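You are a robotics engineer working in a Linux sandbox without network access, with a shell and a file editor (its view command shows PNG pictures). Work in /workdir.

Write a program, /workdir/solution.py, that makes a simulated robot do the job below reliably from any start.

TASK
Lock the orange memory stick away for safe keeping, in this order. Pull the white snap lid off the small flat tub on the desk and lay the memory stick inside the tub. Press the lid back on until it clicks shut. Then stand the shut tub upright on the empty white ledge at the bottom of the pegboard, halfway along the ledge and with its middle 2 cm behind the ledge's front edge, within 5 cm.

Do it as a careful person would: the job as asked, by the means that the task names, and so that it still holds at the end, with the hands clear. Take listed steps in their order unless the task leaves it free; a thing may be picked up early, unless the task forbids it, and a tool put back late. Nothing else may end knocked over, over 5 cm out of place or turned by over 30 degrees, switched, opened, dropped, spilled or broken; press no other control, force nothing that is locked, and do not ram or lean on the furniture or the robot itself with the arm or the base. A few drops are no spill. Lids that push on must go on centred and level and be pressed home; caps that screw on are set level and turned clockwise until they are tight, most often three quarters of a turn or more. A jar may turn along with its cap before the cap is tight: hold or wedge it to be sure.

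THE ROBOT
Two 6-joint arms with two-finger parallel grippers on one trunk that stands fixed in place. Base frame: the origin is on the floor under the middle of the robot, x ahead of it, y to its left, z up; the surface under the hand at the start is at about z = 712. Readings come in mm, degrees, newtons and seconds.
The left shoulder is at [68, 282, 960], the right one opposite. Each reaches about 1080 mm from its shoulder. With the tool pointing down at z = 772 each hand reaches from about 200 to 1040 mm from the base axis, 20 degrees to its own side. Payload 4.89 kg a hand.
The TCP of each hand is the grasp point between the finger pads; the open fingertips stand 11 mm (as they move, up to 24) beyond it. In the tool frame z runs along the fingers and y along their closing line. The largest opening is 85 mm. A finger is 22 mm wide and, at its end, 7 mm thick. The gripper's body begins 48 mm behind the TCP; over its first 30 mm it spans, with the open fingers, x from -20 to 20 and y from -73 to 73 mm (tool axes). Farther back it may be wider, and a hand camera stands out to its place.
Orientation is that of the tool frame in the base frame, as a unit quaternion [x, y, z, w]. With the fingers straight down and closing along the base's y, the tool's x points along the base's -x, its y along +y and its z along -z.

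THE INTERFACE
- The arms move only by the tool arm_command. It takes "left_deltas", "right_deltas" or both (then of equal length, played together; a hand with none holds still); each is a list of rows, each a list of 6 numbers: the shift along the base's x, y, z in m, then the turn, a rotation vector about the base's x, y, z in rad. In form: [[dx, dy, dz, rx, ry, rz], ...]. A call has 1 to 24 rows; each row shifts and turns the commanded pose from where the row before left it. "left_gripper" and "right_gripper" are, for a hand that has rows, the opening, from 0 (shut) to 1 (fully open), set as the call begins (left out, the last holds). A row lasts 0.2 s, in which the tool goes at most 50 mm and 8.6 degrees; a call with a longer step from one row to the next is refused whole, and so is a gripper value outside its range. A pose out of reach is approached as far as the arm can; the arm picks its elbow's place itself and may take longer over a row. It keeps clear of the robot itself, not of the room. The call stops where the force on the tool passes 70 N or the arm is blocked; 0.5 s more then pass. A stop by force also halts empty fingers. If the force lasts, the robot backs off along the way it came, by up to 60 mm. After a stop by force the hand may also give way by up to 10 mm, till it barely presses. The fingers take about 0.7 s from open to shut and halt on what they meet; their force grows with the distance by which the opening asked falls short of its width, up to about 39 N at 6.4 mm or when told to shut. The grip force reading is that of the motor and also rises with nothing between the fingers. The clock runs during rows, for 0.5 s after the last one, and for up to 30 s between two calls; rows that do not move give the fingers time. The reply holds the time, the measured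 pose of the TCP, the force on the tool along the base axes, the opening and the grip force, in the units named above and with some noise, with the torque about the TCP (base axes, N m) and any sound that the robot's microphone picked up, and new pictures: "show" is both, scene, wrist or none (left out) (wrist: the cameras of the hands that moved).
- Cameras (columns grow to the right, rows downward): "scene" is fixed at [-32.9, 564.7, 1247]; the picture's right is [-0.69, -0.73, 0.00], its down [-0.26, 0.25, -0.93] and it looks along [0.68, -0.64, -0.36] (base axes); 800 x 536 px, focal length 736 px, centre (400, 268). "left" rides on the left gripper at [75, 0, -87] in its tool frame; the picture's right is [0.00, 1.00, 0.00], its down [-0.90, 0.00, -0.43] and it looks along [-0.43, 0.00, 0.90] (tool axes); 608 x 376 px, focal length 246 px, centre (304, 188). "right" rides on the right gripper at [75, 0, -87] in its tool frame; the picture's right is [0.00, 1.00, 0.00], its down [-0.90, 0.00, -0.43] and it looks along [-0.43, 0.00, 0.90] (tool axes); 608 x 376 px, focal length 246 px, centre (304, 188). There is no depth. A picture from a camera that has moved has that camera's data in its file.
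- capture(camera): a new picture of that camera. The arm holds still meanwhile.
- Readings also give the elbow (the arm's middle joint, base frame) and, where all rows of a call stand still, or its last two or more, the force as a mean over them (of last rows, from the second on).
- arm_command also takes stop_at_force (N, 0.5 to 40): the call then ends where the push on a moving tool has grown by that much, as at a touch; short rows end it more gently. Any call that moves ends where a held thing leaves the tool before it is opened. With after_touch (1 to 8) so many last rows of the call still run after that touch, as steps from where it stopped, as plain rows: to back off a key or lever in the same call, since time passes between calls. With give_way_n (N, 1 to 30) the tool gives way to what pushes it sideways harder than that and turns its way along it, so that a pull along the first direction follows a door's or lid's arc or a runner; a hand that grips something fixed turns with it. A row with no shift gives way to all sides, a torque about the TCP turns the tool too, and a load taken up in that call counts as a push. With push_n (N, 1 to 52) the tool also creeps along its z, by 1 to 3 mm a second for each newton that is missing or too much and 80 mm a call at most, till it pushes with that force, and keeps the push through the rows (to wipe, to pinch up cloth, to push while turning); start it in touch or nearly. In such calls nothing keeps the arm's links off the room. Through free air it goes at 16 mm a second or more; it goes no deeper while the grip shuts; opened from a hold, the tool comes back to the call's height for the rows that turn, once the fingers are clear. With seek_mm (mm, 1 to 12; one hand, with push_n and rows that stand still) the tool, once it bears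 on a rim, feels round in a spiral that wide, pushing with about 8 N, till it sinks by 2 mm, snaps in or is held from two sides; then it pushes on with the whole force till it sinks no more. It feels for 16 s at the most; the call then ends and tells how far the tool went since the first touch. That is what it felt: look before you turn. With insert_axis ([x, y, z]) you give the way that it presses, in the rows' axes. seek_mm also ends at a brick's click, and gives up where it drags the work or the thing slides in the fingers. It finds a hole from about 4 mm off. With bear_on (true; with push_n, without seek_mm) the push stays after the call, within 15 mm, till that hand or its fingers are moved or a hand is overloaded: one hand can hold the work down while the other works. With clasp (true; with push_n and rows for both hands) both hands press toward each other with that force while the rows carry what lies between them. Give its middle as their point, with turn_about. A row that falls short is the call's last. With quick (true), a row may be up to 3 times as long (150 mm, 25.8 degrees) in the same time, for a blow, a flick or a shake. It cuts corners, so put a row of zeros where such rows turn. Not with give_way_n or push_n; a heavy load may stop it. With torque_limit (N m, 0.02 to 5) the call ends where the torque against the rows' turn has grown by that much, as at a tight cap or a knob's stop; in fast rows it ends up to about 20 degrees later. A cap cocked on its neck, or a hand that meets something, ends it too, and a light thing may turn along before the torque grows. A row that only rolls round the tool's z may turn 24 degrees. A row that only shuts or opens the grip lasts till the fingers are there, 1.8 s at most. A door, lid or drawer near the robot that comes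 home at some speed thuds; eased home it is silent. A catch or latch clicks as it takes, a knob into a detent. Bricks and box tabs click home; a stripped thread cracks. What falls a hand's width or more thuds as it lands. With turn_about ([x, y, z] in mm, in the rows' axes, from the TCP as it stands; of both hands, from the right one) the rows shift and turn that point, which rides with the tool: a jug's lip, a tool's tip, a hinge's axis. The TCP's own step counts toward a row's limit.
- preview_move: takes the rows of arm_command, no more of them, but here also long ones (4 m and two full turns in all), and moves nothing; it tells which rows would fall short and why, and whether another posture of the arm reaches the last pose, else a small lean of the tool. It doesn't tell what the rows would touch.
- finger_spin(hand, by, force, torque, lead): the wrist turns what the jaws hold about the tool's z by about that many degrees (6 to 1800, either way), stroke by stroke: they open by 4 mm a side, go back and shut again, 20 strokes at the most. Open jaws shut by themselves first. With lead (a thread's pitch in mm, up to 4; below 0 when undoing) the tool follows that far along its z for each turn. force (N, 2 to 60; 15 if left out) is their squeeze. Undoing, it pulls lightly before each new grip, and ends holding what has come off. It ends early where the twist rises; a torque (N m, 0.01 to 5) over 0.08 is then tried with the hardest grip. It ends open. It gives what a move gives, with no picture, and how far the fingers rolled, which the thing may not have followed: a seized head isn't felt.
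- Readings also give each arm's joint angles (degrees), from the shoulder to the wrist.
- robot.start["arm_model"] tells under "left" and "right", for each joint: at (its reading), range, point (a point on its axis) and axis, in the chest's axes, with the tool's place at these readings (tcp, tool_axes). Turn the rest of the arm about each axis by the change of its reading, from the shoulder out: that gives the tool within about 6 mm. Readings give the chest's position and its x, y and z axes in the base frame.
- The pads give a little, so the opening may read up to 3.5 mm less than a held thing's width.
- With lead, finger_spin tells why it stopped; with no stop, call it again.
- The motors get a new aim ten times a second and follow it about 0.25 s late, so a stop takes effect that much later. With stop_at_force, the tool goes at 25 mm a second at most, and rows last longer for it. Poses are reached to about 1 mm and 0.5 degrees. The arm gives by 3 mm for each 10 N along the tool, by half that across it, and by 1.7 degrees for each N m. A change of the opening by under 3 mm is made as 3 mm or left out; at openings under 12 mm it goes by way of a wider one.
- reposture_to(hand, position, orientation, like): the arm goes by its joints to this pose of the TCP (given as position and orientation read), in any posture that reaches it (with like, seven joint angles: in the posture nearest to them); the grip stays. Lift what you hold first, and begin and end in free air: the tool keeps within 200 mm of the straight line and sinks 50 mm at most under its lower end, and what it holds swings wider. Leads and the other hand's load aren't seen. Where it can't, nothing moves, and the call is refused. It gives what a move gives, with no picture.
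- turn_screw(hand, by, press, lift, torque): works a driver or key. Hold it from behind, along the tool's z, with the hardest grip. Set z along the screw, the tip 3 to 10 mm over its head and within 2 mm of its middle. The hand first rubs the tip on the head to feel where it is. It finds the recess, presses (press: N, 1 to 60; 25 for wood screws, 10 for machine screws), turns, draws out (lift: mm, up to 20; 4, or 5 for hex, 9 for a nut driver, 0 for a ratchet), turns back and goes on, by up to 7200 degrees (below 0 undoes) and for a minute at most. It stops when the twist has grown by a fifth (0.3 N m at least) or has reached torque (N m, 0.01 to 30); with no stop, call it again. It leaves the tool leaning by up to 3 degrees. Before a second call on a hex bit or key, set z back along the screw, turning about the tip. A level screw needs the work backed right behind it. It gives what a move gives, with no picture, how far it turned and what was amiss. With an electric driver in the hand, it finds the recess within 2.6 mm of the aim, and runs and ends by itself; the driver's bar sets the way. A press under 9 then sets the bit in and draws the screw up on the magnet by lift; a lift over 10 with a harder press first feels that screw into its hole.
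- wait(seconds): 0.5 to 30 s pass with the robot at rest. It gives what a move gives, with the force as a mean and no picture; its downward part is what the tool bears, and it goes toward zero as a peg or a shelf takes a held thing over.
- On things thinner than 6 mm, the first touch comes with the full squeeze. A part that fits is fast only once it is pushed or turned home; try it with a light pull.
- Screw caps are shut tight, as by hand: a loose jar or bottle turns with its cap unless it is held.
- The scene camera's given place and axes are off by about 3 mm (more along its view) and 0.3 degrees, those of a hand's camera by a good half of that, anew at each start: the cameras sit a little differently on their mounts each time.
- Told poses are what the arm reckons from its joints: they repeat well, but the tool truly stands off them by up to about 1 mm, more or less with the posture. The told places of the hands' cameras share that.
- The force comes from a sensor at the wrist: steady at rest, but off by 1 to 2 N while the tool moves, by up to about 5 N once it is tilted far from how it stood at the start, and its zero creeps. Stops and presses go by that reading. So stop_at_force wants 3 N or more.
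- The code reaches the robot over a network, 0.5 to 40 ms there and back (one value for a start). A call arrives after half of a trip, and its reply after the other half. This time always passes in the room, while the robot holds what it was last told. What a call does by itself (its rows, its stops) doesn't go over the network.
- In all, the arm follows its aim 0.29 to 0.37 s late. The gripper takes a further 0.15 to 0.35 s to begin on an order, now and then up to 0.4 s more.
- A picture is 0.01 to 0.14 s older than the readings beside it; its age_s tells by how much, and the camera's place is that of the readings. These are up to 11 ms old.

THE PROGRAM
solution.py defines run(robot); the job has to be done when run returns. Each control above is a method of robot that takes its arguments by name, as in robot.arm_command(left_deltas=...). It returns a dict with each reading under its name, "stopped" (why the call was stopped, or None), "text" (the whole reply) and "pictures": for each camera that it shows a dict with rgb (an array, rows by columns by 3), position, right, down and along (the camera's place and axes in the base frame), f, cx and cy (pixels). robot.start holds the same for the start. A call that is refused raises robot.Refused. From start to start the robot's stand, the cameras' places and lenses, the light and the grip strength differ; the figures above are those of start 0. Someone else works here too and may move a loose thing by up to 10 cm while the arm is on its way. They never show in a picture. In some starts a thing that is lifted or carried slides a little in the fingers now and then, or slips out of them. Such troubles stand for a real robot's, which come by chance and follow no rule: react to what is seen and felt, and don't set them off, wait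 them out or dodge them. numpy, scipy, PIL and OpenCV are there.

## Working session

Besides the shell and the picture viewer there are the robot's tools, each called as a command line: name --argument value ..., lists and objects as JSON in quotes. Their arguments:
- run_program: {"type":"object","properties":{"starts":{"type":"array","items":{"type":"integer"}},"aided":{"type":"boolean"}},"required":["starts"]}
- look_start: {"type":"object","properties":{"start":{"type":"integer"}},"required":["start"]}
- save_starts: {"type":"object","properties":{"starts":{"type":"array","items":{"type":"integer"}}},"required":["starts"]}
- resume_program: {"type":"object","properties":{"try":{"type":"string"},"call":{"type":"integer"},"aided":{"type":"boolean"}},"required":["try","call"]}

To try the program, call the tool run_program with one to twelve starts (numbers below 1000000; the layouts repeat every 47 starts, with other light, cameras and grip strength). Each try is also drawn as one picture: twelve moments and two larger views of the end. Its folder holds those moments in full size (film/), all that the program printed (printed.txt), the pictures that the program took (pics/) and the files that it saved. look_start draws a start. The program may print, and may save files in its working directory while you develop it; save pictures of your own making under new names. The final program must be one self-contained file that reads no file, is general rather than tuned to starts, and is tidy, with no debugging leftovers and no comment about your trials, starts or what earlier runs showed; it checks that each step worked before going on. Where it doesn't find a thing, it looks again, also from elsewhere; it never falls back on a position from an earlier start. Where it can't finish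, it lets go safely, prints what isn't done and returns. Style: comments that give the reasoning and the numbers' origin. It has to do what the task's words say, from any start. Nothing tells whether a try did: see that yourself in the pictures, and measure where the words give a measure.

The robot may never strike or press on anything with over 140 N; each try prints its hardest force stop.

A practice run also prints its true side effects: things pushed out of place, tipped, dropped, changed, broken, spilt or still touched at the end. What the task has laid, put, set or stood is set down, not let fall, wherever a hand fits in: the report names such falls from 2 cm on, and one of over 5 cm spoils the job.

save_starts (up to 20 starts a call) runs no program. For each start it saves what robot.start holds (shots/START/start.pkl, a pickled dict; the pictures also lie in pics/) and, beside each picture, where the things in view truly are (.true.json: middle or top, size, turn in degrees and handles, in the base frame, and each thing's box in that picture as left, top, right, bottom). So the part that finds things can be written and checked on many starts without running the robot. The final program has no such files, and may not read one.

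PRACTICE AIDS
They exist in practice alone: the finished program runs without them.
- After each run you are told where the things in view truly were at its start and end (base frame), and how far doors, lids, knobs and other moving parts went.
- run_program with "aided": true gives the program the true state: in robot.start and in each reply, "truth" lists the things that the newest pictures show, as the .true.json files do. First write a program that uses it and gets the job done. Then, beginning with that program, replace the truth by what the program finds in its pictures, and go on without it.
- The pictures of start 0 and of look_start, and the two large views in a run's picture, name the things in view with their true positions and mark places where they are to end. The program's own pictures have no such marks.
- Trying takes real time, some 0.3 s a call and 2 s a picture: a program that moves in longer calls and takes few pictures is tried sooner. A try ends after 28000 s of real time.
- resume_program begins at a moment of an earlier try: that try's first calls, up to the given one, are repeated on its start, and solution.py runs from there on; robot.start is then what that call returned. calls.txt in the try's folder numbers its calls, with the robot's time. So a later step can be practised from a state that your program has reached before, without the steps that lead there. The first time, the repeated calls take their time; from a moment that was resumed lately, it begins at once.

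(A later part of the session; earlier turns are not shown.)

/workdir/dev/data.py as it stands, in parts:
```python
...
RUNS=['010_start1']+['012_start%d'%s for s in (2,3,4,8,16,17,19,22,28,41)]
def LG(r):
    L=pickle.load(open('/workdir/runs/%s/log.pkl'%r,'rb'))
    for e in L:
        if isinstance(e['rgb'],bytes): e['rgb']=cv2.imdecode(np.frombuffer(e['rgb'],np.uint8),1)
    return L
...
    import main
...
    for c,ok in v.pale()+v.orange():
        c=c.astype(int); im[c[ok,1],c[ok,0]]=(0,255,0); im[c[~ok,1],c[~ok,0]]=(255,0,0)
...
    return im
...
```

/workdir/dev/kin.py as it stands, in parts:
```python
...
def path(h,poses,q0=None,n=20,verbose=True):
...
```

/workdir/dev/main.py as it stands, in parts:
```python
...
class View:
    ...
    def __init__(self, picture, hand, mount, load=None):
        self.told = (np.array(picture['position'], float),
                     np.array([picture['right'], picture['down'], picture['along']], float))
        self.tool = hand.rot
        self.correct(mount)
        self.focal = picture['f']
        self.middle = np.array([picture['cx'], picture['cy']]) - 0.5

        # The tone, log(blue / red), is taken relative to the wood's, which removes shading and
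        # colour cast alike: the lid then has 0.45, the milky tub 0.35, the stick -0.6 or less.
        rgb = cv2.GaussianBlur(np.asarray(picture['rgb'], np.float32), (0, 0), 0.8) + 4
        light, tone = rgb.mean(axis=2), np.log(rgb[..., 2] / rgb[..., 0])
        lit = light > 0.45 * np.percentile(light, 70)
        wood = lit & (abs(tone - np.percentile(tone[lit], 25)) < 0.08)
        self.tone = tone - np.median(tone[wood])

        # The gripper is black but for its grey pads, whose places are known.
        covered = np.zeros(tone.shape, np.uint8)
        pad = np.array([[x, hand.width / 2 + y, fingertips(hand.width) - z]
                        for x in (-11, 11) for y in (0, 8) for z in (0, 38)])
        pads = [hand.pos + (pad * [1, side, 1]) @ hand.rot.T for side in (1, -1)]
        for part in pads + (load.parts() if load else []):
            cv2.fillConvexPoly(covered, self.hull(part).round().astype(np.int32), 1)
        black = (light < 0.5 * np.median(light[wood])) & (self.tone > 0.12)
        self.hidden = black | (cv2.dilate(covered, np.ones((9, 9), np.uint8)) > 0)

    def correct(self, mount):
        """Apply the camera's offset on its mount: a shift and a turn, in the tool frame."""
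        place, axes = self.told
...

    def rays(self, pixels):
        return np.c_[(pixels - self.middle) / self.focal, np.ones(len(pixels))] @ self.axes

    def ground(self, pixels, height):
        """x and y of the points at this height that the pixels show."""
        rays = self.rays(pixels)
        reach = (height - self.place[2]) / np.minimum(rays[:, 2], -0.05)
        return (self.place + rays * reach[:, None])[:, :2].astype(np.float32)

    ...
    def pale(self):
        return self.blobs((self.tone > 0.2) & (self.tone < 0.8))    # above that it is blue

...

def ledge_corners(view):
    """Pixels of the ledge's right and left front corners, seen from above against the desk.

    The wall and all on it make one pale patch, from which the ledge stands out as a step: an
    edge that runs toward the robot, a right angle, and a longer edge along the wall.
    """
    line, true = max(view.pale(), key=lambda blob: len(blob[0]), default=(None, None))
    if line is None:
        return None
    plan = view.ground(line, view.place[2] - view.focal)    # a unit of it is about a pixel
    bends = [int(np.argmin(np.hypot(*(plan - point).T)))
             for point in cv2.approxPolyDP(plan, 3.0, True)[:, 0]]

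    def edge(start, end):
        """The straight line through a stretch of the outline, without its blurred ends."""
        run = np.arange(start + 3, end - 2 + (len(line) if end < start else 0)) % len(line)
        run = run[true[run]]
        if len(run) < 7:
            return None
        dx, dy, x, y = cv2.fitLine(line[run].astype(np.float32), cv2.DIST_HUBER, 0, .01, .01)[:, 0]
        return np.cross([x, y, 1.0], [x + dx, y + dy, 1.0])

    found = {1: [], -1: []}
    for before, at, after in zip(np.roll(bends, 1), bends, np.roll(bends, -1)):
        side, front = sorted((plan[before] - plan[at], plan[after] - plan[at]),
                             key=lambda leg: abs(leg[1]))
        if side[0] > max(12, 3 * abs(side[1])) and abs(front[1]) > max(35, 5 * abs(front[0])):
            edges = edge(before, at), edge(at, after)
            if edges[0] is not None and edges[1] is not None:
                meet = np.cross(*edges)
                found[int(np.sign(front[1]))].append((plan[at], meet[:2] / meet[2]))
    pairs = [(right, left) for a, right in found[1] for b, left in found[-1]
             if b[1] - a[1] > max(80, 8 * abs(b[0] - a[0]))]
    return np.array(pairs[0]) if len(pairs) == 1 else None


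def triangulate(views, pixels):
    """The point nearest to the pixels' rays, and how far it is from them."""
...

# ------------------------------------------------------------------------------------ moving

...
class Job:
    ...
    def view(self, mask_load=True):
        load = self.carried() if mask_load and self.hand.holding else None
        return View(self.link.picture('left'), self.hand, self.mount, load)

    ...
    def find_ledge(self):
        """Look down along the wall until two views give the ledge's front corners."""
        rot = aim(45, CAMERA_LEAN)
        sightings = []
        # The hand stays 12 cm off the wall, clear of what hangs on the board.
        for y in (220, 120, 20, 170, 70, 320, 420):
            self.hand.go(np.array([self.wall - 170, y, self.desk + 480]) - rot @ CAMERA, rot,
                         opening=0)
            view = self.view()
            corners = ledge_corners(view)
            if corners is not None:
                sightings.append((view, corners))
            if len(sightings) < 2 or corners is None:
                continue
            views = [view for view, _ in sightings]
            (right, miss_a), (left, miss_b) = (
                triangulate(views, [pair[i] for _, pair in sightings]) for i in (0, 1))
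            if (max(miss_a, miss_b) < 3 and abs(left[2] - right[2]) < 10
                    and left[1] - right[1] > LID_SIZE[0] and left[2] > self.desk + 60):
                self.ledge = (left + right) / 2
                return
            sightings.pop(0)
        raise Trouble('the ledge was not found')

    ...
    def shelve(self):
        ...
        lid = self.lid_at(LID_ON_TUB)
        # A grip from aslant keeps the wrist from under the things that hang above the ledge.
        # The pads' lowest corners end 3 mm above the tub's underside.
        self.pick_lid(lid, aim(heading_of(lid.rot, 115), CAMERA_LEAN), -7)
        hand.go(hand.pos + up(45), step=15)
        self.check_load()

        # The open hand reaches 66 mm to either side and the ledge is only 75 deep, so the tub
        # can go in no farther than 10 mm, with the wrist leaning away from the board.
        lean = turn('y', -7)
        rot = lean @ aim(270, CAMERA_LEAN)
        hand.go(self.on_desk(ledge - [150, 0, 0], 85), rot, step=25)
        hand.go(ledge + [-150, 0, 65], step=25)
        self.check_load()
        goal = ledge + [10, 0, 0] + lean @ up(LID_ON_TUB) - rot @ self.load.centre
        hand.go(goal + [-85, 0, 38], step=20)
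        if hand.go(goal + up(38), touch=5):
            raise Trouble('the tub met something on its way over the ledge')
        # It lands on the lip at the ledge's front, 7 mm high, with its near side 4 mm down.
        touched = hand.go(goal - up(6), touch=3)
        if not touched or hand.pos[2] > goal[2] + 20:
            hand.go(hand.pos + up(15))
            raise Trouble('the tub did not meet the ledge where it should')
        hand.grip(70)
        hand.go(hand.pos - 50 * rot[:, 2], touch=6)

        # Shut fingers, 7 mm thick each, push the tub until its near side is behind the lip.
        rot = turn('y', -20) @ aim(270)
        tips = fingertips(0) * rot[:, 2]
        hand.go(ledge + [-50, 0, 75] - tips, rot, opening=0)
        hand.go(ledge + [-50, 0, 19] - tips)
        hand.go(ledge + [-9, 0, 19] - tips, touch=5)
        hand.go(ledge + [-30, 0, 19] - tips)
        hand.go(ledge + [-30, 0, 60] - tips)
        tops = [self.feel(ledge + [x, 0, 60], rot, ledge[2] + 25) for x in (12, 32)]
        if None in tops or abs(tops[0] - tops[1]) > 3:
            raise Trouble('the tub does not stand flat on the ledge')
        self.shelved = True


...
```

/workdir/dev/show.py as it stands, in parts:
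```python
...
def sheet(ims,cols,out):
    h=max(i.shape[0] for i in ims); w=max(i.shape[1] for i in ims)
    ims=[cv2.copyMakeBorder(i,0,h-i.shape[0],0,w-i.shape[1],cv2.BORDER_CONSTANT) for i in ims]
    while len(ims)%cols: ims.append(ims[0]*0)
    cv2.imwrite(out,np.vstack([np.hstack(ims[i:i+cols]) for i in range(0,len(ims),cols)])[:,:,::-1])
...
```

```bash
    def __init__(s,e): s.pos,s.rot,s.width=e['pos'],e['rot'],e['width']
def V(e,load=False):
    import main
    return main.View(e,H(e),e.get('mount',np.zeros(6)),main.Thing(*e['load']) if load and e.get('load') else None)
def draw(e,things=(),v=None):
    v=v or V(e); im=e['rgb'].copy()
    for c,ok in v.pale()+v.orange():
        c=c.astype(int); im[c[ok,1],c[ok,0]]=(0,255,0); im[c[~ok,1],c[~ok,0]]=(255,0,0)
    for t in things:
        for P in t.parts(): cv2.polylines(im,[(v.hull(P)*16).round().astype(np.int32)],True,(0,0,255) if t.kind!='tub' else (255,0,255),1,cv2.LINE_AA,4)
    return im
if __name__=='__main__':
    L=LG(sys.argv[1]); sel=[int(a) for a in sys.argv[2:]]
    sheet([lab(L[i]['rgb'],'%d %s'%(i,L[i]['tag'])) for i in sel],3 if len(sel)>4 else 2,'/workdir/v.png')
E
cat > /tmp/t.py <<'E'
import sys; sys.path.insert(0,'/workdir/dev')
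from data import *; from main import *; import time
for r in RUNS:
    L=LG(r); S=[]
    for e in L:
        if e['tag']=='survey':
            v=V(e); c=ledge_corners(v)
            if c is not None: S.append((v,c))
    out=[triangulate([v for v,_ in S],[c[i] for _,c in S]) for i in (0,1)] if len(S)>1 else []
    print(r,len(S),[(p.round(1),round(m,1)) for p,m in out],L[1]['truth'].get('ledge',{}).get('top'))
for r in RUNS[1:4]:
    for e in LG(r):
        if e['tag'] in('wall','over','shut','pre','lidlaid','open','stick','stickpre','filled','lid','lidpre','shut2'):
            t0=time.time(); T=things_in(V(e),712.)
            def err(t):
                x=e['truth'].get(t.kind)
                return '%s %s %.1f c%.2f'%(t.kind,(t.centre-x['centre']).round(1),(heading_of(t.rot)-x['yaw']-(90 if t.kind=='stick' else 0)+90)%180-90,t.cover) if x else t.kind+'?'
            print(r,e['tag'],'%.2fs'%(time.time()-t0),' | '.join(map(err,T)))
E
python3 /tmp/t.py
```

```text
   STOP 126.5 left stopped in row 7 (left hand): the held thing left the tool; the commanded pose is now the measured one
   STOP 128.1 left stopped in row 7 (left hand): the held thing left the tool; the commanded pose is now the measured one
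   STOP 189.1 left stopped in row 9 (left hand): the held thing left the tool; the commanded pose is now the measured one
   STOP 94.2 left stopped in row 6 (left hand): the held thing left the tool; the commanded pose is now the measured one
   STOP 95.1 left stopped in row 3 (left hand): the held thing left the tool; the commanded pose is now the measured one
010_start1 0 [] [924.0, 53.0, 916.0]
012_start2 0 [] [923.0, 103.0, 916.0]
012_start3 1 [] [923.0, 153.0, 916.0]
012_start4 0 [] [924.0, 53.0, 916.0]
012_start8 0 [] [924.0, 103.0, 916.0]
012_start16 0 [] [924.0, 53.0, 916.0]
012_start17 1 [] [924.0, 103.0, 916.0]
012_start19 0 [] [924.0, 53.0, 916.0]
012_start22 0 [] [924.0, 53.0, 916.0]
012_start28 1 [] [924.0, 103.0, 916.0]
012_start41 0 [] [924.0, 103.0, 916.0]
012_start2 wall 0.34s stick [-101.7 -731.7    0.5] 17.0 c1.00 | stick [  0.1 -15.9   0.5] -2.9 c1.00 | lid [-1.4  3.2 16.5] -0.0 c0.96
012_start2 over 0.03s stick [ -1.8 -13.1   0.5] -3.3 c1.00 | lid [-1.6  0.8 10. ] 0.1 c0.96
012_start2 shut 0.03s stick [ 0.2 -8.2  0.5] -3.3 c1.00 | lid [-1.  -1.   3.8] -0.1 c0.99
012_start2 pre 0.14s lid [-0.8 -0.8  3.3] -0.1 c0.87
012_start2 lidlaid 0.42s tub [-3.1 -2.4  0. ] -0.6 c0.54 | lid [-1.2 -1.9  4.3] 0.3 c0.78
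012_start2 open 0.04s stick [ 4.9 -6.   0.5] 4.2 c1.00 | tub [-2.6  0.3  0. ] -0.0 c0.94 | lid [-4.8 -1.7  1.6] 0.5 c0.99
012_start2 stick 0.16s stick [-2.8 -7.6  0.5] 0.0 c1.00
012_start2 stickpre 0.01s stick [ -3.5 -13.6   0.5] 0.6 c1.00
012_start2 filled 0.04s tub [-2.5  0.   0. ] 0.3 c0.94 | lid [-4.5 -1.9  1.2] 0.4 c1.00
012_start2 lid 0.25s tub [-3.6 -2.9  0. ] -0.3 c0.54 | lid [-1.2 -2.   4.5] 0.2 c0.76
012_start2 lidpre 0.41s lid [-1.  -1.8  3.6] 0.1 c0.76
012_start2 shut2 0.36s stick [ -0.1 -11.4   0.5] 0.1 c1.00 | tub [-1.3 -0.8  0. ] -0.5 c0.59 | lid [-1.5 -1.7  3.4] 0.5 c0.51
012_start3 wall 0.54s stick [  24.3 -711.6    0.5] -5.0 c1.00 | stick [-119.6 -708.8    0.5] -4.8 c1.00 | stick [ 2.  -7.1  0.5] -2.8 c1.00 | lid [ 0.1  6.7 17.4] -0.5 c0.97
012_start3 over 0.15s stick [ 0.7 -9.4  0.5] -3.1 c1.00 | lid [ 1.1 -0.9  6.2] -0.3 c0.96
012_start3 shut 0.18s lid [0.8 0.1 3.4] -0.3 c0.99
012_start3 pre 0.14s lid [ 0.6 -0.3  3.5] -0.5 c0.86
012_start3 lidlaid 0.41s tub [-1.3 -0.2  0. ] -0.4 c0.58 | lid [ 1.  -0.4  4.1] -0.8 c0.78
012_start3 open 0.21s tub [-1.1  1.8  0. ] 0.5 c0.95 | lid [-1.8 -0.3 -0.3] -0.3 c0.98
012_start3 stick 0.16s stick [-0.2 -5.8  0.5] 0.9 c1.00
012_start3 stickpre 0.01s stick [-0.  -4.6  0.5] 1.4 c1.00
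012_start3 filled 0.23s stick [ -0.4 -10.6  -8.5] -68.4 c1.00 | tub [-0.7  1.3  0. ] 0.5 c0.97 | lid [-1.7 -0.3 -0.6] -0.3 c0.98
012_start3 lid 0.40s stick [-4.8 -3.4 -8.5] -69.8 c1.00 | tub [-1.2 -0.5  0. ] -0.2 c0.55 | lid [ 0.7 -0.3  4. ] -0.8 c0.78
012_start3 lidpre 0.34s lid [ 0.4 -0.3  3. ] -1.0 c0.73
012_start3 shut2 0.18s lid [ 0.4 -0.4  3.5] -0.3 c1.00
012_start4 wall 0.41s stick [ -58.2 -706.6    0.5] 18.1 c1.00 | stick [ -84.4 -712.     0.5] 17.3 c1.00 | stick [ 1.  -9.1  0.5] -2.7 c1.00 | tub [-2.7 -1.1  0. ] 0.1 c0.48
012_start4 over 0.19s stick [-1.2 -6.3  0.5] -3.0 c1.00 | lid [-2.   8.7 13.2] -0.0 c0.90
012_start4 shut 0.03s stick [-0.3 -1.3  0.5] -2.0 c1.00 | lid [-1.9  0.8  1.4] -0.1 c0.99
012_start4 pre 0.16s lid [-2.1  0.9  0.7] -0.2 c0.85
012_start4 lidlaid 0.15s tub [-2.2  0.7  0. ] -0.4 c0.56 | lid [-1.5  1.1  1.9] 0.3 c0.86
012_start4 open 0.04s stick [ 7.1 -5.2  0.5] 3.8 c1.00 | tub [0.7 1.4 0. ] -0.2 c0.92 | lid [0.2 0.  3.8] 0.3 c1.00
012_start4 stick 0.15s stick [ 1.5 -5.5  0.5] -1.5 c1.00
012_start4 stickpre 0.01s stick [ 1.2 -5.5  0.5] 0.3 c1.00
012_start4 filled 0.04s stick [-2.4 -9.8 -8.5] -88.7 c1.00 | tub [0.8 1.6 0. ] -0.2 c0.92 | lid [ 0.  -0.2  3.6] 0.2 c0.99
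012_start4 lid 0.26s stick [-10.7 -11.   -8.5] -89.1 c1.00 | tub [-1.6  1.4  0. ] -0.2 c0.57 | lid [-1.5  0.9  1.3] 0.1 c0.82
012_start4 lidpre 0.03s lid [-1.6  0.9  1.1] -0.0 c0.88
012_start4 shut2 0.03s lid [-1.7  0.9  1.3] 0.0 c0.99
012_start4 shut2 0.03s lid [-1.8  0.8  1.1] 0.0 c1.00
```

```bash
cd /workdir; cat > /tmp/t2.py <<'E'
import sys; sys.path.insert(0,'/workdir/dev')
from data import *; from main import *; import time
ims=[]
for r in (RUNS[1],RUNS[3],RUNS[7]):
    for e in LG(r):
        if e['tag']=='survey':
            v=V(e); im=draw(e,v=v)
            line,true=max(v.pale(),key=lambda b:len(b[0]))
            for p in cv2.approxPolyDP(line.astype(np.float32),3.0,True)[:,0]: cv2.circle(im,tuple(map(int,p)),3,(255,255,0),1)
            ims.append(im)
sheet(ims,3,'v.png')
E
python3 /tmp/t2.py
```

```text
(no output)
```

View /workdir/v.png

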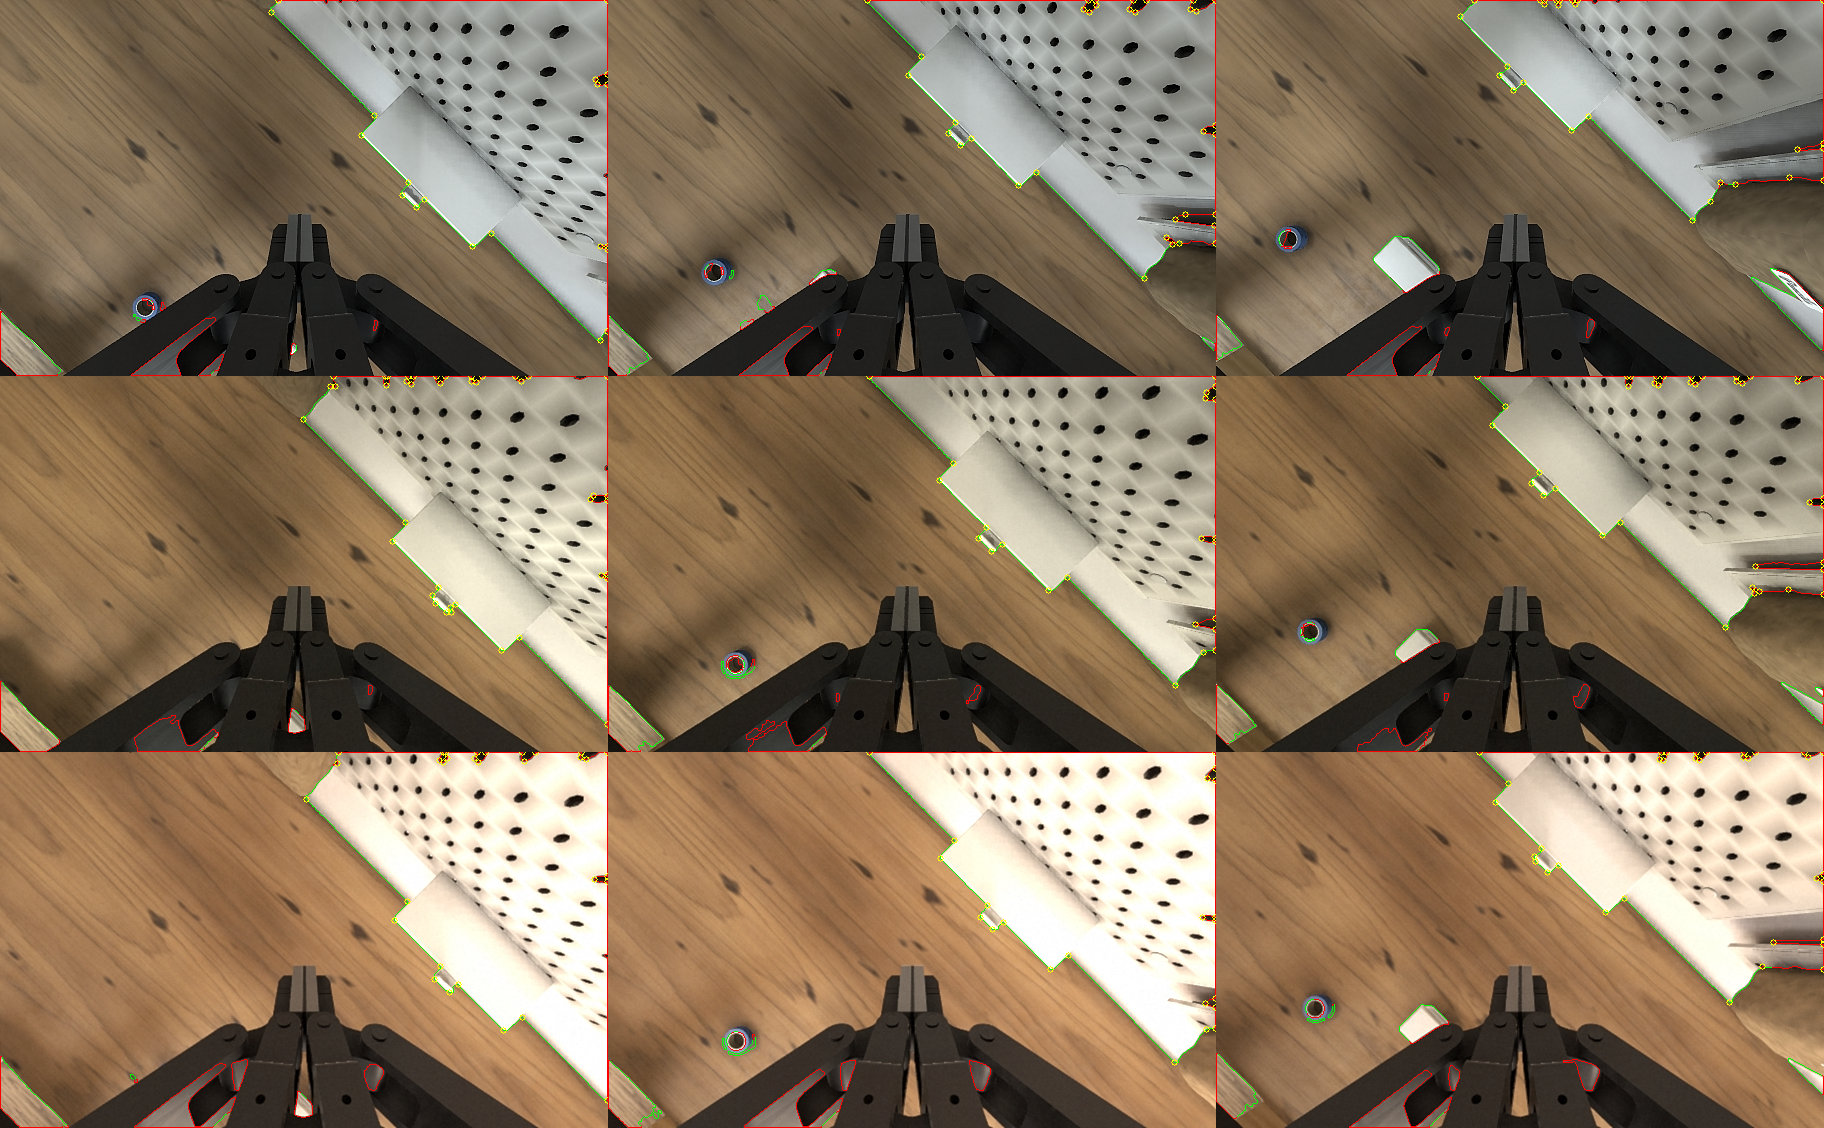

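```bash
cd /workdir; python3 - <<'E'
s=open('dev/main.py').read()
a=s.index('def ledge_corners(view):'); b=s.index('# ------------------------------------------------------------------------------------ moving')
s=s[:a]+'''def ledge_corners(view):
    """Rays to the ledge's right and left front corners, seen from above against the desk.

    The wall and all on it make one pale patch, from which the ledge stands out as a step:
    two short edges that run toward the robot, with a straight front between them.
    """
    line, true = max(view.pale(), key=lambda blob: len(blob[0]), default=(None, None))
    if line is None:
        return None
    level = view.place[2] - view.focal      # on this level a millimetre is about a pixel
    plan = view.ground(line, level)
    bends, plan = cv2.approxPolyDP(plan, 3.0, True)[:, 0], plan[true]
    found = {1: [], -1: []}                 # by the way in which the front leaves the corner
    for before, bend, after in zip(np.roll(bends, 1, axis=0), bends, np.roll(bends, -1, axis=0)):
        side, front = sorted((before - bend, after - bend), key=lambda leg: abs(leg[1]))
        if side[0] > max(12, 3 * abs(side[1])) and abs(front[1]) > max(35, 5 * abs(front[0])):
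            way = int(np.sign(front[1]))
            # Blur rounds the corner, so it is taken from the means of its two edges.
            back, across = ((plan - bend) * [1, way]).T
            on_front = (abs(back) < 4) & (across > 5) & (across < 35)
            on_side = (abs(across) < 4) & (back > 4) & (back < side[0] - 4)
            if on_front.sum() > 10 and on_side.sum() > 3:
                found[way].append([plan[on_front, 0].mean(), plan[on_side, 1].mean(), level])
    # Things that hang in front of the wall cut corners into it too, but those lie farther back.
    pairs = [(right, left) for right in found[1] for left in found[-1]
             if 80 < left[1] - right[1] < 300 and abs(left[0] - right[0]) < 6]
    return np.array(min(pairs)) - view.place if pairs else None


def triangulate(places, rays):
    """The point nearest to rays from these places, and how far it is from them."""
    across = [np.eye(3) - np.outer(ray, ray) / (ray @ ray) for ray in rays]
    point = np.linalg.solve(sum(across), sum(a @ place for a, place in zip(across, places)))
    return point, max(np.linalg.norm(a @ (point - place)) for a, place in zip(across, places))


'''+s[b:]
s=s.replace('''                sightings.append((view, corners))
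            if len(sightings) < 2 or corners is None:
                continue
            views = [view for view, _ in sightings]
            (right, miss_a), (left, miss_b) = (
                triangulate(views, [pair[i] for _, pair in sightings]) for i in (0, 1))
''','''                sightings.append((view.place, *corners))
            if len(sightings) < 2 or corners is None:
                continue
            places, *rays = zip(*sightings)
            (right, miss_a), (left, miss_b) = (triangulate(places, corner) for corner in rays)
''')
s=s.replace('''        black = (light < 0.5 * np.median(light[wood])) & (self.tone > 0.12)
        self.hidden = black | (cv2.dilate(covered, np.ones((9, 9), np.uint8)) > 0)
''','''        black = (light < 0.5 * np.median(light[wood])) & (self.tone > 0.12)
        patches = cv2.connectedComponents(black.astype(np.uint8))[1]
        gripper = black & np.isin(patches, patches[-1])     # shadows don't reach the bottom row
        self.hidden = gripper | (cv2.dilate(covered, np.ones((9, 9), np.uint8)) > 0)
''')
s=s.replace('''    def rays(self, pixels):
        return np.c_[(pixels - self.middle) / self.focal, np.ones(len(pixels))] @ self.axes

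''','').replace("        rays = self.rays(pixels)\n","        rays = np.c_[(pixels - self.middle) / self.focal, np.ones(len(pixels))] @ self.axes\n")
open('dev/main.py','w').write(s)
E
sed -i 's/triangulate(\[v for v,_ in S\]/triangulate([v.place for v,_ in S]/; s/RUNS\[1:4\]/RUNS[1:2]/' /tmp/t.py; python3 /tmp/t.py; cat dev/main.py dev/hook.py > solution.py
```

```text
010_start1 3 [(array([890.6, -39.6, 912.4]), np.float64(0.3)), (array([891. , 145.1, 912.4]), np.float64(0.4))] [924.0, 53.0, 916.0]
012_start2 3 [(array([888.1,  10.5, 917.6]), np.float64(0.2)), (array([888.6, 194.9, 916.1]), np.float64(0.2))] [923.0, 103.0, 916.0]
012_start3 2 [(array([888.7,  57.5, 919. ]), np.float64(0.4)), (array([890.1, 241.7, 916.6]), np.float64(0.1))] [923.0, 153.0, 916.0]
012_start4 3 [(array([888.2, -37.1, 915.7]), np.float64(0.3)), (array([888.6, 147.7, 914.4]), np.float64(0.1))] [924.0, 53.0, 916.0]
012_start8 3 [(array([889.9,  10.1, 916.8]), np.float64(0.5)), (array([890.1, 195.8, 915.5]), np.float64(0.2))] [924.0, 103.0, 916.0]
012_start16 3 [(array([889.5, -41. , 915.5]), np.float64(0.1)), (array([890.2, 145. , 913.5]), np.float64(0.1))] [924.0, 53.0, 916.0]
012_start17 3 [(array([887.6,  10. , 914. ]), np.float64(0.2)), (array([887.9, 196. , 913.7]), np.float64(0.2))] [924.0, 103.0, 916.0]
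012_start19 3 [(array([886.8, -40.4, 916.2]), np.float64(0.2)), (array([888.1, 145. , 913. ]), np.float64(0.2))] [924.0, 53.0, 916.0]
012_start22 3 [(array([889.4, -40.3, 914.4]), np.float64(0.6)), (array([889.5, 146. , 912.9]), np.float64(0.2))] [924.0, 53.0, 916.0]
012_start28 3 [(array([889.9,   9.1, 912.7]), np.float64(0.2)), (array([889.7, 194.1, 912.1]), np.float64(0.3))] [924.0, 103.0, 916.0]
012_start41 3 [(array([890.6,  10.4, 913.7]), np.float64(0.6)), (array([891.1, 196. , 912.8]), np.float64(0.6))] [924.0, 103.0, 916.0]
012_start2 wall 0.38s stick [-101.7 -731.7    0.5] 17.0 c1.00 | stick [  0.1 -15.9   0.5] -2.9 c1.00 | lid [-1.4  3.2 16.5] -0.0 c0.96
012_start2 over 0.03s stick [ -1.8 -13.1   0.5] -3.3 c1.00 | lid [-1.6  0.8 10. ] 0.1 c0.96
012_start2 shut 0.03s stick [ 0.2 -8.2  0.5] -3.3 c1.00 | lid [-1.  -1.   3.8] -0.1 c0.99
012_start2 pre 0.15s lid [-0.8 -0.8  3.3] -0.1 c0.87
012_start2 lidlaid 0.34s tub [-3.1 -2.4  0. ] -0.6 c0.54 | lid [-1.1 -1.9  4.4] 0.3 c1.00
012_start2 open 0.04s stick [ 4.9 -6.   0.5] 4.2 c1.00 | tub [-2.6  0.3  0. ] -0.0 c0.94 | lid [-4.8 -1.7  1.6] 0.5 c0.99
012_start2 stick 0.16s stick [-2.8 -7.6  0.5] 0.0 c1.00
012_start2 stickpre 0.01s stick [ -3.5 -13.6   0.5] 0.6 c1.00
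012_start2 filled 0.04s tub [-2.5  0.   0. ] 0.3 c0.94 | lid [-4.5 -1.9  1.2] 0.4 c1.00
012_start2 lid 0.16s tub [-3.6 -2.9  0. ] -0.3 c0.54 | lid [-1.  -1.9  4.8] 0.2 c1.00
012_start2 lidpre 0.31s lid [-0.9 -1.7  3.8] 0.1 c1.00
012_start2 shut2 0.36s stick [ -0.1 -11.4   0.5] 0.1 c1.00 | lid [-1.7 -1.5  3.8] 0.4 c0.61 | tub [-1.4 -0.8  0. ] -0.2 c0.56
```

```bash
cd /workdir; sed -i 's/goal = ledge + \[10, 0, 0\]/goal = ledge + [12, 0, 0]/; s/ledge + \[-9, 0, 19\]/ledge + [-7, 0, 19]/; s/for x in (12, 32)\]/for x in (14, 34)]/; s/no farther than 10 mm/no farther than 12 mm/' dev/main.py; cat dev/main.py dev/hook.py > solution.py
```

```text
(no output)
```

run_program --starts '[4]' --aided true

```text
start 4: the program ran to its end; ended at 365 s after 250 calls; force stops 0; side effects: none; picture: runs/015_start4/film.png
truly, at the start (base frame, mm): flat clear tub middle [550.0, 0.0, 724.0], turned -90.0 degrees; memory stick middle [480.0, -179.0, 716.0], turned 0.0 degrees; big pegboard ledge top [924.0, 53.0, 916.0], turned -90.0 degrees; coloured pencil middle [910.0, -271.0, 1020.0], turned -146.0 degrees; coloured pencil middle [910.0, -251.0, 1020.0], turned -133.0 degrees; coloured pencil middle [916.0, -278.0, 1019.0], turned -155.0 degrees; coloured pencil middle [910.0, -234.0, 1020.0], turned -141.0 degrees; coloured pencil middle [920.0, -247.0, 1020.0], turned -8.0 degrees; coloured pencil middle [923.0, -264.0, 1017.0], turned 143.0 degrees; coloured pencil middle [910.0, -213.0, 1020.0], turned -167.0 degrees; felt pen middle [912.0, -432.0, 1017.0], turned -52.0 degrees; coloured pencil middle [917.0, -221.0, 1019.0], turned 117.0 degrees; felt pen middle [912.0, -447.0, 1017.0], turned 122.0 degrees; paint brush middle [909.0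, -278.0, 1267.0], turned 146.0 degrees; paint brush middle [909.0, -262.0, 1267.0], turned 174.0 degrees; felt pen middle [928.0, -425.0, 1011.0], turned -117.0 degrees
truly, at the end (base frame, mm): flat clear tub middle [922.0, 51.0, 928.0], turned -91.0 degrees; memory stick middle [925.0, 57.0, 925.0], turned 0.0 degrees; big pegboard ledge top [924.0, 53.0, 916.0], turned -90.0 degrees; flat tub lid middle [922.0, 51.0, 948.0], turned -90.0 degrees; sticker pack middle [966.0, 113.0, 1148.0], turned -90.0 degrees; coloured pencil middle [910.0, -213.0, 1020.0], turned -167.0 degrees; coloured pencil middle [924.0, -206.0, 1016.0], turned -135.0 degrees; coloured pencil middle [917.0, -221.0, 1019.0], turned 117.0 degrees; coloured pencil middle [910.0, -234.0, 1020.0], turned -141.0 degrees; coloured pencil middle [910.0, -251.0, 1020.0], turned -133.0 degrees; coloured pencil middle [920.0, -247.0, 1020.0], turned -8.0 degrees; jute pouch middle [935.0, -242.0, 1022.0], turned -90.0 degrees; coloured pencil middle [954.0, -233.0, 1022.0], turned -10.0 degrees; coloured pencil middle [923.0, -264.0, 1017.0], turned 143.0 degrees; coloured pencil middle [910.0, -271.0, 1020.0], turned -146.0 degrees; coloured pencil middle [952.0, -253.0, 1022.0], turned 95.0 degrees
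69 Setback: the right hand shut to 62 mm, not on the tub.
116 Setback: the right hand shut to 63 mm, not on the tub.
239 Setback: the tub is no longer where it was seen.
268 Setback: the tub is no longer where it was seen.
365 Done: the stick is in the shut tub, and the tub stands on the ledge.
```

```bash
cd /workdir; grep -v '^ *[0-9.]* *    [lr] ' runs/015_start4/trace.txt | cut -c1-190 | head -120
```

```text
   4.2 pic 0 overview<calibrate [ 480.1   50.1 1101.8] 85.1 tub [550, 0, 724] -90/0 stick [480, -179, 716] 0/90 lid [550, 0, 743] -90/0
   5.4 pic 1 overview<leads<find [ 480.2   50.2 1101.9] 85.1 tub [550, 0, 724] -90/0 stick [480, -179, 716] 0/90 lid [550, 0, 743] -90/0
   9.1 pic 2 spot<find<calibrate [547.5  -0.5 807.1] 85.1 tub [550, 0, 724] -90/0 stick [480, -179, 716] 0/90 lid [550, 0, 743] -90/0
   9.1 >> spot lid [548.    0.8 744.2] h89.9 c0.99
  12.5 pic 3 overview<free_place<calibrate [ 602.6   40.7 1042.1] 85.1 tub [550, 0, 724] -90/0 stick [480, -179, 716] 0/90 lid [550, 0, 743] -90/0
  12.5 >> free_place [660.  40. 712.]
  19.1 >> feel 712.4
  22.5 pic 4 spot<find<calibrate [548.    1.  806.9] 84.8 tub [550, 0, 724] -90/0 stick [480, -179, 716] 0/90 lid [550, 0, 743] -90/0
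  22.5 >> spot lid [548.    1.2 744.1] h89.9 c0.98
  23.7 pic 5 calibrate [548.1   1.1 807.3] 84.8 tub [550, 0, 724] -90/0 stick [480, -179, 716] 0/90 lid [550, 0, 743] -90/0
  27.0 pic 6 calibrate [598.    1.2 807.5] 84.8 tub [550, 0, 724] -90/0 stick [480, -179, 716] 0/90 lid [550, 0, 743] -90/0
  28.8 pic 7 calibrate [528.1   1.6 942.3] 84.8 tub [550, 0, 724] -90/0 stick [480, -179, 716] 0/90 lid [550, 0, 743] -90/0
  32.1 pic 8 calibrate [547.5 -44.2 831.8] 84.8 tub [550, 0, 724] -90/0 stick [480, -179, 716] 0/90 lid [550, 0, 743] -90/0
  32.1 >> calibrate (np.float64(1000.0), np.float64(712.4), [0.4, 2.53, -1.32, 0.07, -0.02, -0.14])
  35.4 pic 9 find_ledge [ 807.9  197.7 1081.6] 0.0 tub [550, 0, 724] -90/0 stick [480, -179, 716] 0/90
  36.9 pic 10 find_ledge [ 807.9   97.6 1081.7] 0.0 tub [550, 0, 724] -90/0 stick [480, -179, 716] 0/90
  36.9 >> find_ledge [890.7  53.  915.3]
  42.5 pic 11 spot<find<lid_at [547.9   1.7 807. ] 85.1 tub [550, 0, 724] -90/0 stick [480, -179, 716] 0/90 lid [550, 0, 743] -90/0
  42.5 >> spot lid [550.5   1.6 746.1] h90.0 c0.98
  45.8 pic 12 overview<free_place<open_tub [ 490.3    1.8 1042. ] 85.1 tub [550, 0, 724] -90/0 stick [480, -179, 716] 0/90 lid [550, 0, 743] -90/0
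  45.8 >> free_place [550.    0.  712.4]
  49.2 pic 13 spot<find<lid_at [551.1   1.9 807.1] 85.1 tub [550, 0, 724] -90/0 stick [480, -179, 716] 0/90 lid [550, 0, 743] -90/0
  49.2 >> spot lid [550.6   1.8 745.5] h90.0 c0.99
  52.5 pic 14 spot<pick<pick_lid [550.8   1.9 757.4] 85.1 tub [550, 0, 724] -90/0 stick [480, -179, 716] 0/90 lid [550, 0, 743] -90/0
  52.5 >> spot lid [550.6   2.  745.5] h89.9 c0.77
  57.2 pic 15 check_load<open_tub [550.4  -1.  787.7] 62.0 tub [550, -3, 754] -90/1 stick [480, -179, 716] 0/90 lid [550, -3, 774] -90/1
  57.2 >> check_load [ 0.8 -0.  12.1] pitch 0.8 c0.62
  69.3 Setback: the right hand shut to 62 mm, not on the tub.
  89.0 pic 16 spot<find<lid_at [550.5   1.6 807.3] 84.8 tub [551, 0, 724] -90/0 stick [480, -179, 716] 0/90 lid [551, 0, 743] -90/0
  89.0 >> spot lid [551.4   1.7 745.8] h89.8 c0.98
  92.3 pic 17 overview<free_place<open_tub [ 491.7    1.9 1042.8] 84.8 tub [551, 0, 724] -90/0 stick [480, -179, 716] 0/90 lid [551, 0, 743] -90/0
  92.3 >> free_place [550.    0.  712.4]
  95.7 pic 18 spot<find<lid_at [551.8   1.8 807. ] 84.8 tub [551, 0, 724] -90/0 stick [480, -179, 716] 0/90 lid [551, 0, 743] -90/0
  95.7 >> spot lid [551.5   1.8 745.7] h89.8 c0.95
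  99.0 pic 19 spot<pick<pick_lid [551.2   1.8 758.1] 84.8 tub [551, 0, 724] -90/0 stick [480, -179, 716] 0/90 lid [551, 0, 743] -90/0
  99.0 >> spot lid [551.3   1.2 745.2] h89.7 c0.83
 104.0 pic 20 check_load<open_tub [550.6  -0.3 787.4] 62.0 tub [550, -2, 753] -90/0 stick [480, -179, 716] 0/90 lid [550, -2, 772] -90/0
 104.0 >> check_load [ 1.3  0.2 12.6] pitch 1.1 c0.63
 115.6 Setback: the right hand shut to 63 mm, not on the tub.
 135.1 pic 21 spot<find<lid_at [551.2   1.7 807.8] 84.8 tub [551, 0, 724] -90/0 stick [480, -179, 716] 0/90 lid [551, 0, 743] -90/0
 135.1 >> spot lid [552.    1.8 745.6] h89.8 c0.95
 138.4 pic 22 overview<free_place<open_tub [ 492.4    2.  1043.1] 84.8 tub [551, 0, 724] -90/0 stick [480, -179, 716] 0/90 lid [551, 0, 743] -90/0
 138.4 >> free_place [550.    0.  712.4]
 141.8 pic 23 spot<find<lid_at [552.6   2.  807.5] 84.8 tub [551, 0, 724] -90/0 stick [480, -179, 716] 0/90 lid [551, 0, 743] -90/0
 141.8 >> spot lid [552.1   1.5 745.7] h89.9 c0.99
 145.1 pic 24 spot<pick<pick_lid [552.3   2.  757.6] 84.8 tub [551, 0, 724] -90/0 stick [480, -179, 716] 0/90 lid [551, 0, 743] -90/0
 145.1 >> spot lid [552.    2.8 745.8] h89.8 c0.77
 149.9 pic 25 check_load<open_tub [549.6   0.1 787.9] 62.0 tub [549, -1, 754] -90/0 stick [480, -179, 716] 0/90 lid [549, -1, 773] -90/0
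 149.9 >> check_load [ 1.2  0.4 12.6] pitch 0.9 c0.63
 195.7 pic 26 spot<find<lay_lid_aside [665.1  39.5 807.3] 84.8 tub [551, -10, 724] -90/0 stick [480, -179, 716] 0/90 lid [665, 38, 718] -90/0
 195.7 >> spot lid [665.5  38.8 721.4] h89.8 c1.00
 197.6 pic 27 spot<find<stick_is_in [550.   -6.5 807.6] 84.8 tub [551, -10, 724] -90/0 stick [480, -179, 716] 0/90 lid [665, 38, 718] -90/0
 197.6 >> spot tub [551.4  -7.6 724.4] h90.2 c0.94
 201.0 pic 28 overview<leads<find [ 480.3   49.8 1102.8] 84.8 tub [551, -10, 724] -90/0 stick [480, -179, 716] 0/90 lid [665, 38, 718] -90/0
 204.6 pic 29 spot<find<put_stick_in [ 482.8 -186.   807.6] 84.8 tub [551, -10, 724] -90/0 stick [480, -179, 716] 0/90 lid [665, 38, 718] -90/0
 204.6 >> spot stick [ 480.6 -184.5  716.9] h90.5 c1.00
 208.2 pic 30 spot<pick<put_stick_in [ 481.  -184.4  738.9] 44.9 tub [551, -10, 724] -90/0 stick [480, -179, 716] 0/90 lid [665, 38, 718] -90/0
 208.2 >> spot stick [ 480.4 -183.1  716.9] h89.1 c1.00
 214.2 pic 31 spot<find<put_stick_in [551.4 -52.5 807.7] 18.2 tub [551, -10, 724] -90/0 stick [551, -47, 785] 0/90 lid [665, 38, 718] -90/0
 214.2 >> spot tub [551.3  -9.3 724.4] h90.2 c0.82
 223.9 pic 32 spot<find<stick_is_in [550.7  -9.2 807.7] 85.1 tub [551, -10, 724] -90/0 stick [551, -4, 720] 0/90 lid [665, 38, 718] -90/0
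 223.9 >> spot tub [551.2  -7.5 724.4] h90.2 c0.91
 225.1 pic 33 spot<find<stick_is_in [551.5  -7.8 807.6] 85.1 tub [551, -10, 724] -90/0 stick [551, -4, 720] 0/90 lid [665, 38, 718] -90/0
 225.1 >> spot tub [551.5  -8.  724.4] h90.2 c0.93
 226.9 pic 34 spot<find<lid_at [665.5  39.6 807. ] 85.1 tub [551, -10, 724] -90/0 stick [551, -4, 720] 0/90 lid [665, 38, 718] -90/0
 226.9 >> spot lid [665.4  39.2 721.5] h89.7 c0.99
 230.7 pic 35 spot<pick<pick_lid [665.2  38.8 733.3] 85.1 tub [551, -10, 724] -90/0 stick [551, -4, 720] 0/90 lid [665, 38, 718] -90/0
 230.7 >> spot lid [665.4  38.7 720.4] h89.7 c0.98
 237.3 pic 36 check_load<close_tub [ 552.5 -127.4  797.2] 62.0 tub [551, -10, 724] -90/0 stick [551, -4, 720] 0/90 lid [552, -128, 782] -90/0
 237.3 >> check_load [-0.3  0.1 13.3] pitch 0.1 c0.76
 237.3 pic 37 close_tub [ 552.5 -127.4  797.2] 62.0 tub [551, -10, 724] -90/0 stick [551, -4, 720] 0/90 lid [552, -129, 782] -90/0
 239.1 pic 38 close_tub [551.1 -48.4 797.7] 62.0 tub [551, -10, 724] -90/0 stick [551, -4, 720] 0/90 lid [551, -49, 783] -90/0
 239.1 Setback: the tub is no longer where it was seen.
 252.3 pic 39 spot<find<lay_lid_aside [665.8  39.2 807.3] 84.8 tub [551, -10, 724] -90/0 stick [551, -4, 720] 0/90 lid [665, 37, 718] -90/0
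 252.3 >> spot lid [665.9  38.3 721.3] h89.7 c1.00
 254.5 pic 40 spot<find<stick_is_in [551.3  -8.1 807.4] 84.8 tub [551, -10, 724] -90/0 stick [551, -4, 720] 0/90 lid [665, 37, 718] -90/0
 254.5 >> spot tub [551.2  -7.5 724.4] h90.0 c0.92
 256.2 pic 41 spot<find<lid_at [666.1  38.6 807.5] 84.8 tub [551, -10, 724] -90/0 stick [551, -4, 720] 0/90 lid [665, 37, 718] -90/0
 256.2 >> spot lid [666.1  38.4 721.3] h89.7 c1.00
 260.1 pic 42 spot<pick<pick_lid [666.7  38.4 732.8] 84.8 tub [551, -10, 724] -90/0 stick [551, -4, 720] 0/90 lid [665, 37, 718] -90/0
 260.1 >> spot lid [666.   38.4 720.6] h89.7 c0.97
 266.7 pic 43 check_load<close_tub [ 551.4 -127.9  796.9] 62.0 tub [551, -10, 724] -90/0 stick [551, -4, 720] 0/90 lid [551, -129, 782] -90/0
 266.7 >> check_load [-0.6 -0.1 12.9] pitch 0.2 c0.76
 266.7 pic 44 close_tub [ 551.4 -127.9  796.9] 62.0 tub [551, -10, 724] -90/0 stick [551, -4, 720] 0/90 lid [551, -129, 782] -90/0
 268.5 pic 45 close_tub [550.8 -47.2 797.5] 62.0 tub [551, -10, 724] -90/0 stick [551, -4, 720] 0/90 lid [550, -49, 783] -90/0
 268.5 Setback: the tub is no longer where it was seen.
 281.5 pic 46 spot<find<lay_lid_aside [665.9  38.5 807.5] 84.8 tub [551, -10, 724] -90/0 stick [551, -4, 720] 0/90 lid [667, 37, 718] -90/0
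 281.5 >> spot lid [667.8  38.1 721.1] h89.8 c1.00
 283.7 pic 47 spot<find<stick_is_in [551.7  -7.7 807.6] 84.8 tub [551, -10, 724] -90/0 stick [551, -4, 720] 0/90 lid [667, 37, 718] -90/0
 283.7 >> spot tub [551.3  -7.9 724.4] h90.2 c0.93
 285.4 pic 48 spot<find<lid_at [667.3  37.9 807.4] 84.8 tub [551, -10, 724] -90/0 stick [551, -4, 720] 0/90 lid [667, 37, 718] -90/0
 285.4 >> spot lid [667.8  38.3 721.6] h89.7 c1.00
 289.1 pic 49 spot<pick<pick_lid [667.8  38.  733.2] 84.8 tub [551, -10, 724] -90/0 stick [551, -4, 720] 0/90 lid [667, 37, 718] -90/0
 289.1 >> spot lid [667.5  37.9 720.6] h89.6 c0.97
 295.7 pic 50 check_load<close_tub [ 552.7 -127.7  797.2] 62.0 tub [551, -10, 724] -90/0 stick [551, -4, 720] 0/90 lid [553, -129, 782] -90/0
 295.7 >> check_load [-0.6  0.2 13.1] pitch 0.1 c0.76
 295.7 pic 51 close_tub [ 552.7 -127.7  797.2] 62.0 tub [551, -10, 724] -90/0 stick [551, -4, 720] 0/90 lid [553, -129, 782] -90/0
 297.5 pic 52 close_tub [551.1 -48.2 798. ] 62.0 tub [551, -10, 724] -90/0 stick [551, -4, 720] 0/90 lid [551, -50, 783] -90/0
 311.1 >> press True
 315.6 pic 53 spot<find<lid_at [551.2  -8.7 807.5] 84.8 tub [549, -9, 724] -90/0 stick [549, -3, 720] 0/90 lid [549, -9, 743] -90/0
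 315.6 >> spot lid [549.   -7.7 745.8] h90.2 c0.99
 324.6 pic 54 spot<pick<pick_lid [548.4  -7.4 736.7] 84.8 tub [549, -9, 724] -90/0 stick [549, -3, 720] 0/90 lid [549, -9, 743] -90/0
 324.6 >> spot lid [549.   -8.1 744.9] h90.2 c0.71
 328.5 pic 55 check_load<shelve [548.7  -7.3 782.1] 61.7 tub [548, -9, 770] -90/0 stick [548, -3, 766] 0/90 lid [548, -9, 789] -90/0
 328.5 >> check_load [ 3.9  0.2 -7. ] pitch 0.5 c0.46
 333.7 pic 56 check_load<shelve [740.3  52.6 980.1] 61.7 tub [742, 51, 967] -90/7 stick [742, 57, 964] 0/90 lid [739, 51, 986] -90/7
 333.7 >> check_load [ 3.7 -0.  -7. ] pitch 0.3 c0.45
 358.1 >> feel 956.0775307907453
 362.1 >> feel 955.9775307907453
 365.4 Done: the stick is in the shut tub, and the tub stands on the ledge.
cpu 6.6
```

```bash
cd /workdir; awk '$1>55 && $1<80' runs/015_start4/trace.txt | cut -c1-170; echo; awk '$1>108 && $1<118' runs/015_start4/trace.txt | cut -c1-170; echo;  awk '$1>150 && $1<190' runs/015_start4/trace.txt | cut -c1-170
```

```text
  56.1     l [550.6   2.3 782.4] F [ 0.4 -0.3 -1.4] w 62.0   
  57.2     l [550.4  -1.  787.7] F [ 0.1  0.1 -0.5] w 62.0   
  57.2 pic 15 check_load<open_tub [550.4  -1.  787.7] 62.0 tub [550, -3, 754] -90/1 stick [480, -179, 716] 0/90 lid [550, -3, 774] -90/1
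  57.2 >> check_load [ 0.8 -0.  12.1] pitch 0.8 c0.62
  59.0     l [549.8  24.7 796.4] F [ 0.1 -0.9 -0.4] w 62.0   
  62.5     r [ 550.5 -100.6  865.3] F [-2.2 -0.5 -0.7] w 85.1   
  63.8     r [549.2 -64.2 813.3] F [-1.8 -0.4 -0.7] w 85.1   
  67.0     r [549.3 -15.7 782.5] F [-1.8 -0.6  0.2] w 85.1 6  
  69.3     r [549.4 -16.1 782.9] F [-1.7  0.   0.5] w 62.0   
  69.3 Setback: the right hand shut to 62 mm, not on the tub.
  70.6     r [549.4 -16.1 782.9] F [-1.3 -0.2 -0.1] w 76.9   
  72.3     r [549.9 -66.6 824.3] F [-1.2  0.2 -0.7] w 76.9   
  73.8     r [ 550.1 -126.6  924. ] F [-1.3  0.  -0.7] w 76.9   
  76.9     r [ 400.  -479.7  999.9] F [ 0.2 -0.2 -0.5] w 85.1   
  78.2     l [549.6  24.6 828.1] F [ 0.4 -0.4 -0.4] w 62.0   

 109.0     r [ 549.3 -101.1  865.6] F [-1.4 -0.3 -0.3] w 85.1   
 110.3     r [550.  -64.6 812.4] F [-1.3 -0.6  0.8] w 85.1   
 113.5     r [549.4 -16.7 782.3] F [-0.9 -0.9  0. ] w 85.1 6  
 115.6     r [549.6 -16.5 782.4] F [-1.5 -1.3 -0.1] w 63.4   
 115.6 Setback: the right hand shut to 63 mm, not on the tub.
 116.9     r [549.6 -16.5 782.4] F [-0.6 -0.4  0. ] w 75.9   

 151.8     l [550.   23.7 796.5] F [ 0.3 -0.3  0. ] w 62.0   
 154.9     r [ 549.4 -101.6  865.7] F [-1.2 -0.2 -0.7] w 85.1   
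 156.2     r [551.1 -64.8 811.7] F [-0.8 -0.7 -0.4] w 85.1   
 159.4     r [550.7 -17.4 782.1] F [-1.7 -1.  -0.2] w 85.1 6  
 161.5     r [550.7 -17.6 782.2] F [-3.1 -2.4 -0.2] w 60.1   
 162.6     l [550.6  25.1 796.8] F [ 3.4 -1.1 -2.7] w 62.0   
 163.7     l [550.1  25.6 797.9] F [ 4.1 -2.6 -4.6] w 62.0   
 164.8     l [550.   26.  798.3] F [ 2.  -4.3 -5.9] w 62.0   
 165.9     l [550.5  28.8 803. ] F [ 0.9 -1.1  0.8] w 62.0   pop
 167.4     l [550.1  41.6 824. ] F [ 0.9 -0.2  0.4] w 62.0   
 169.3     l [550.2 107.4 813.3] F [ 0.7 -0.2 -0.3] w 62.0   
 170.9     r [550.  -17.1 764.8] F [-1.1 -0.2 -0.3] w 60.1 4  
 172.5     r [550.9 -26.3 755.1] F [-1.1  3.1 11.6] w 60.1 25  
 174.2     r [550.7 -33.1 735.4] F [-0.4 -0.9  7.8] w 60.1 25  
 175.2     r [550.7 -33.6 733.9] F [ 2.2 -0.5 11. ] w 60.1 25  
 177.0     r [550.7 -33.7 733.7] F [-0.8 -0.8 -0.8] w 76.6   
 178.7     r [549.9 -84.7 771.1] F [-1.4  0.2 -0.8] w 76.9   
 180.2     r [ 549.3 -144.8  870.8] F [-1.  -0.3 -1.8] w 76.9   
 183.2     r [ 400.  -479.8  999.4] F [0.  0.4 0.9] w 85.1   
 184.3     l [550.3 107.6 813.2] F [ 0.7  0.2 -0.1] w 62.0   
 186.4     l [664.3  39.9 812.5] F [ 0.1  0.  -0.1] w 62.0   
 187.5     l [665.6  40.6 788.3] F [0.4 0.  0. ] w 62.0   
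```

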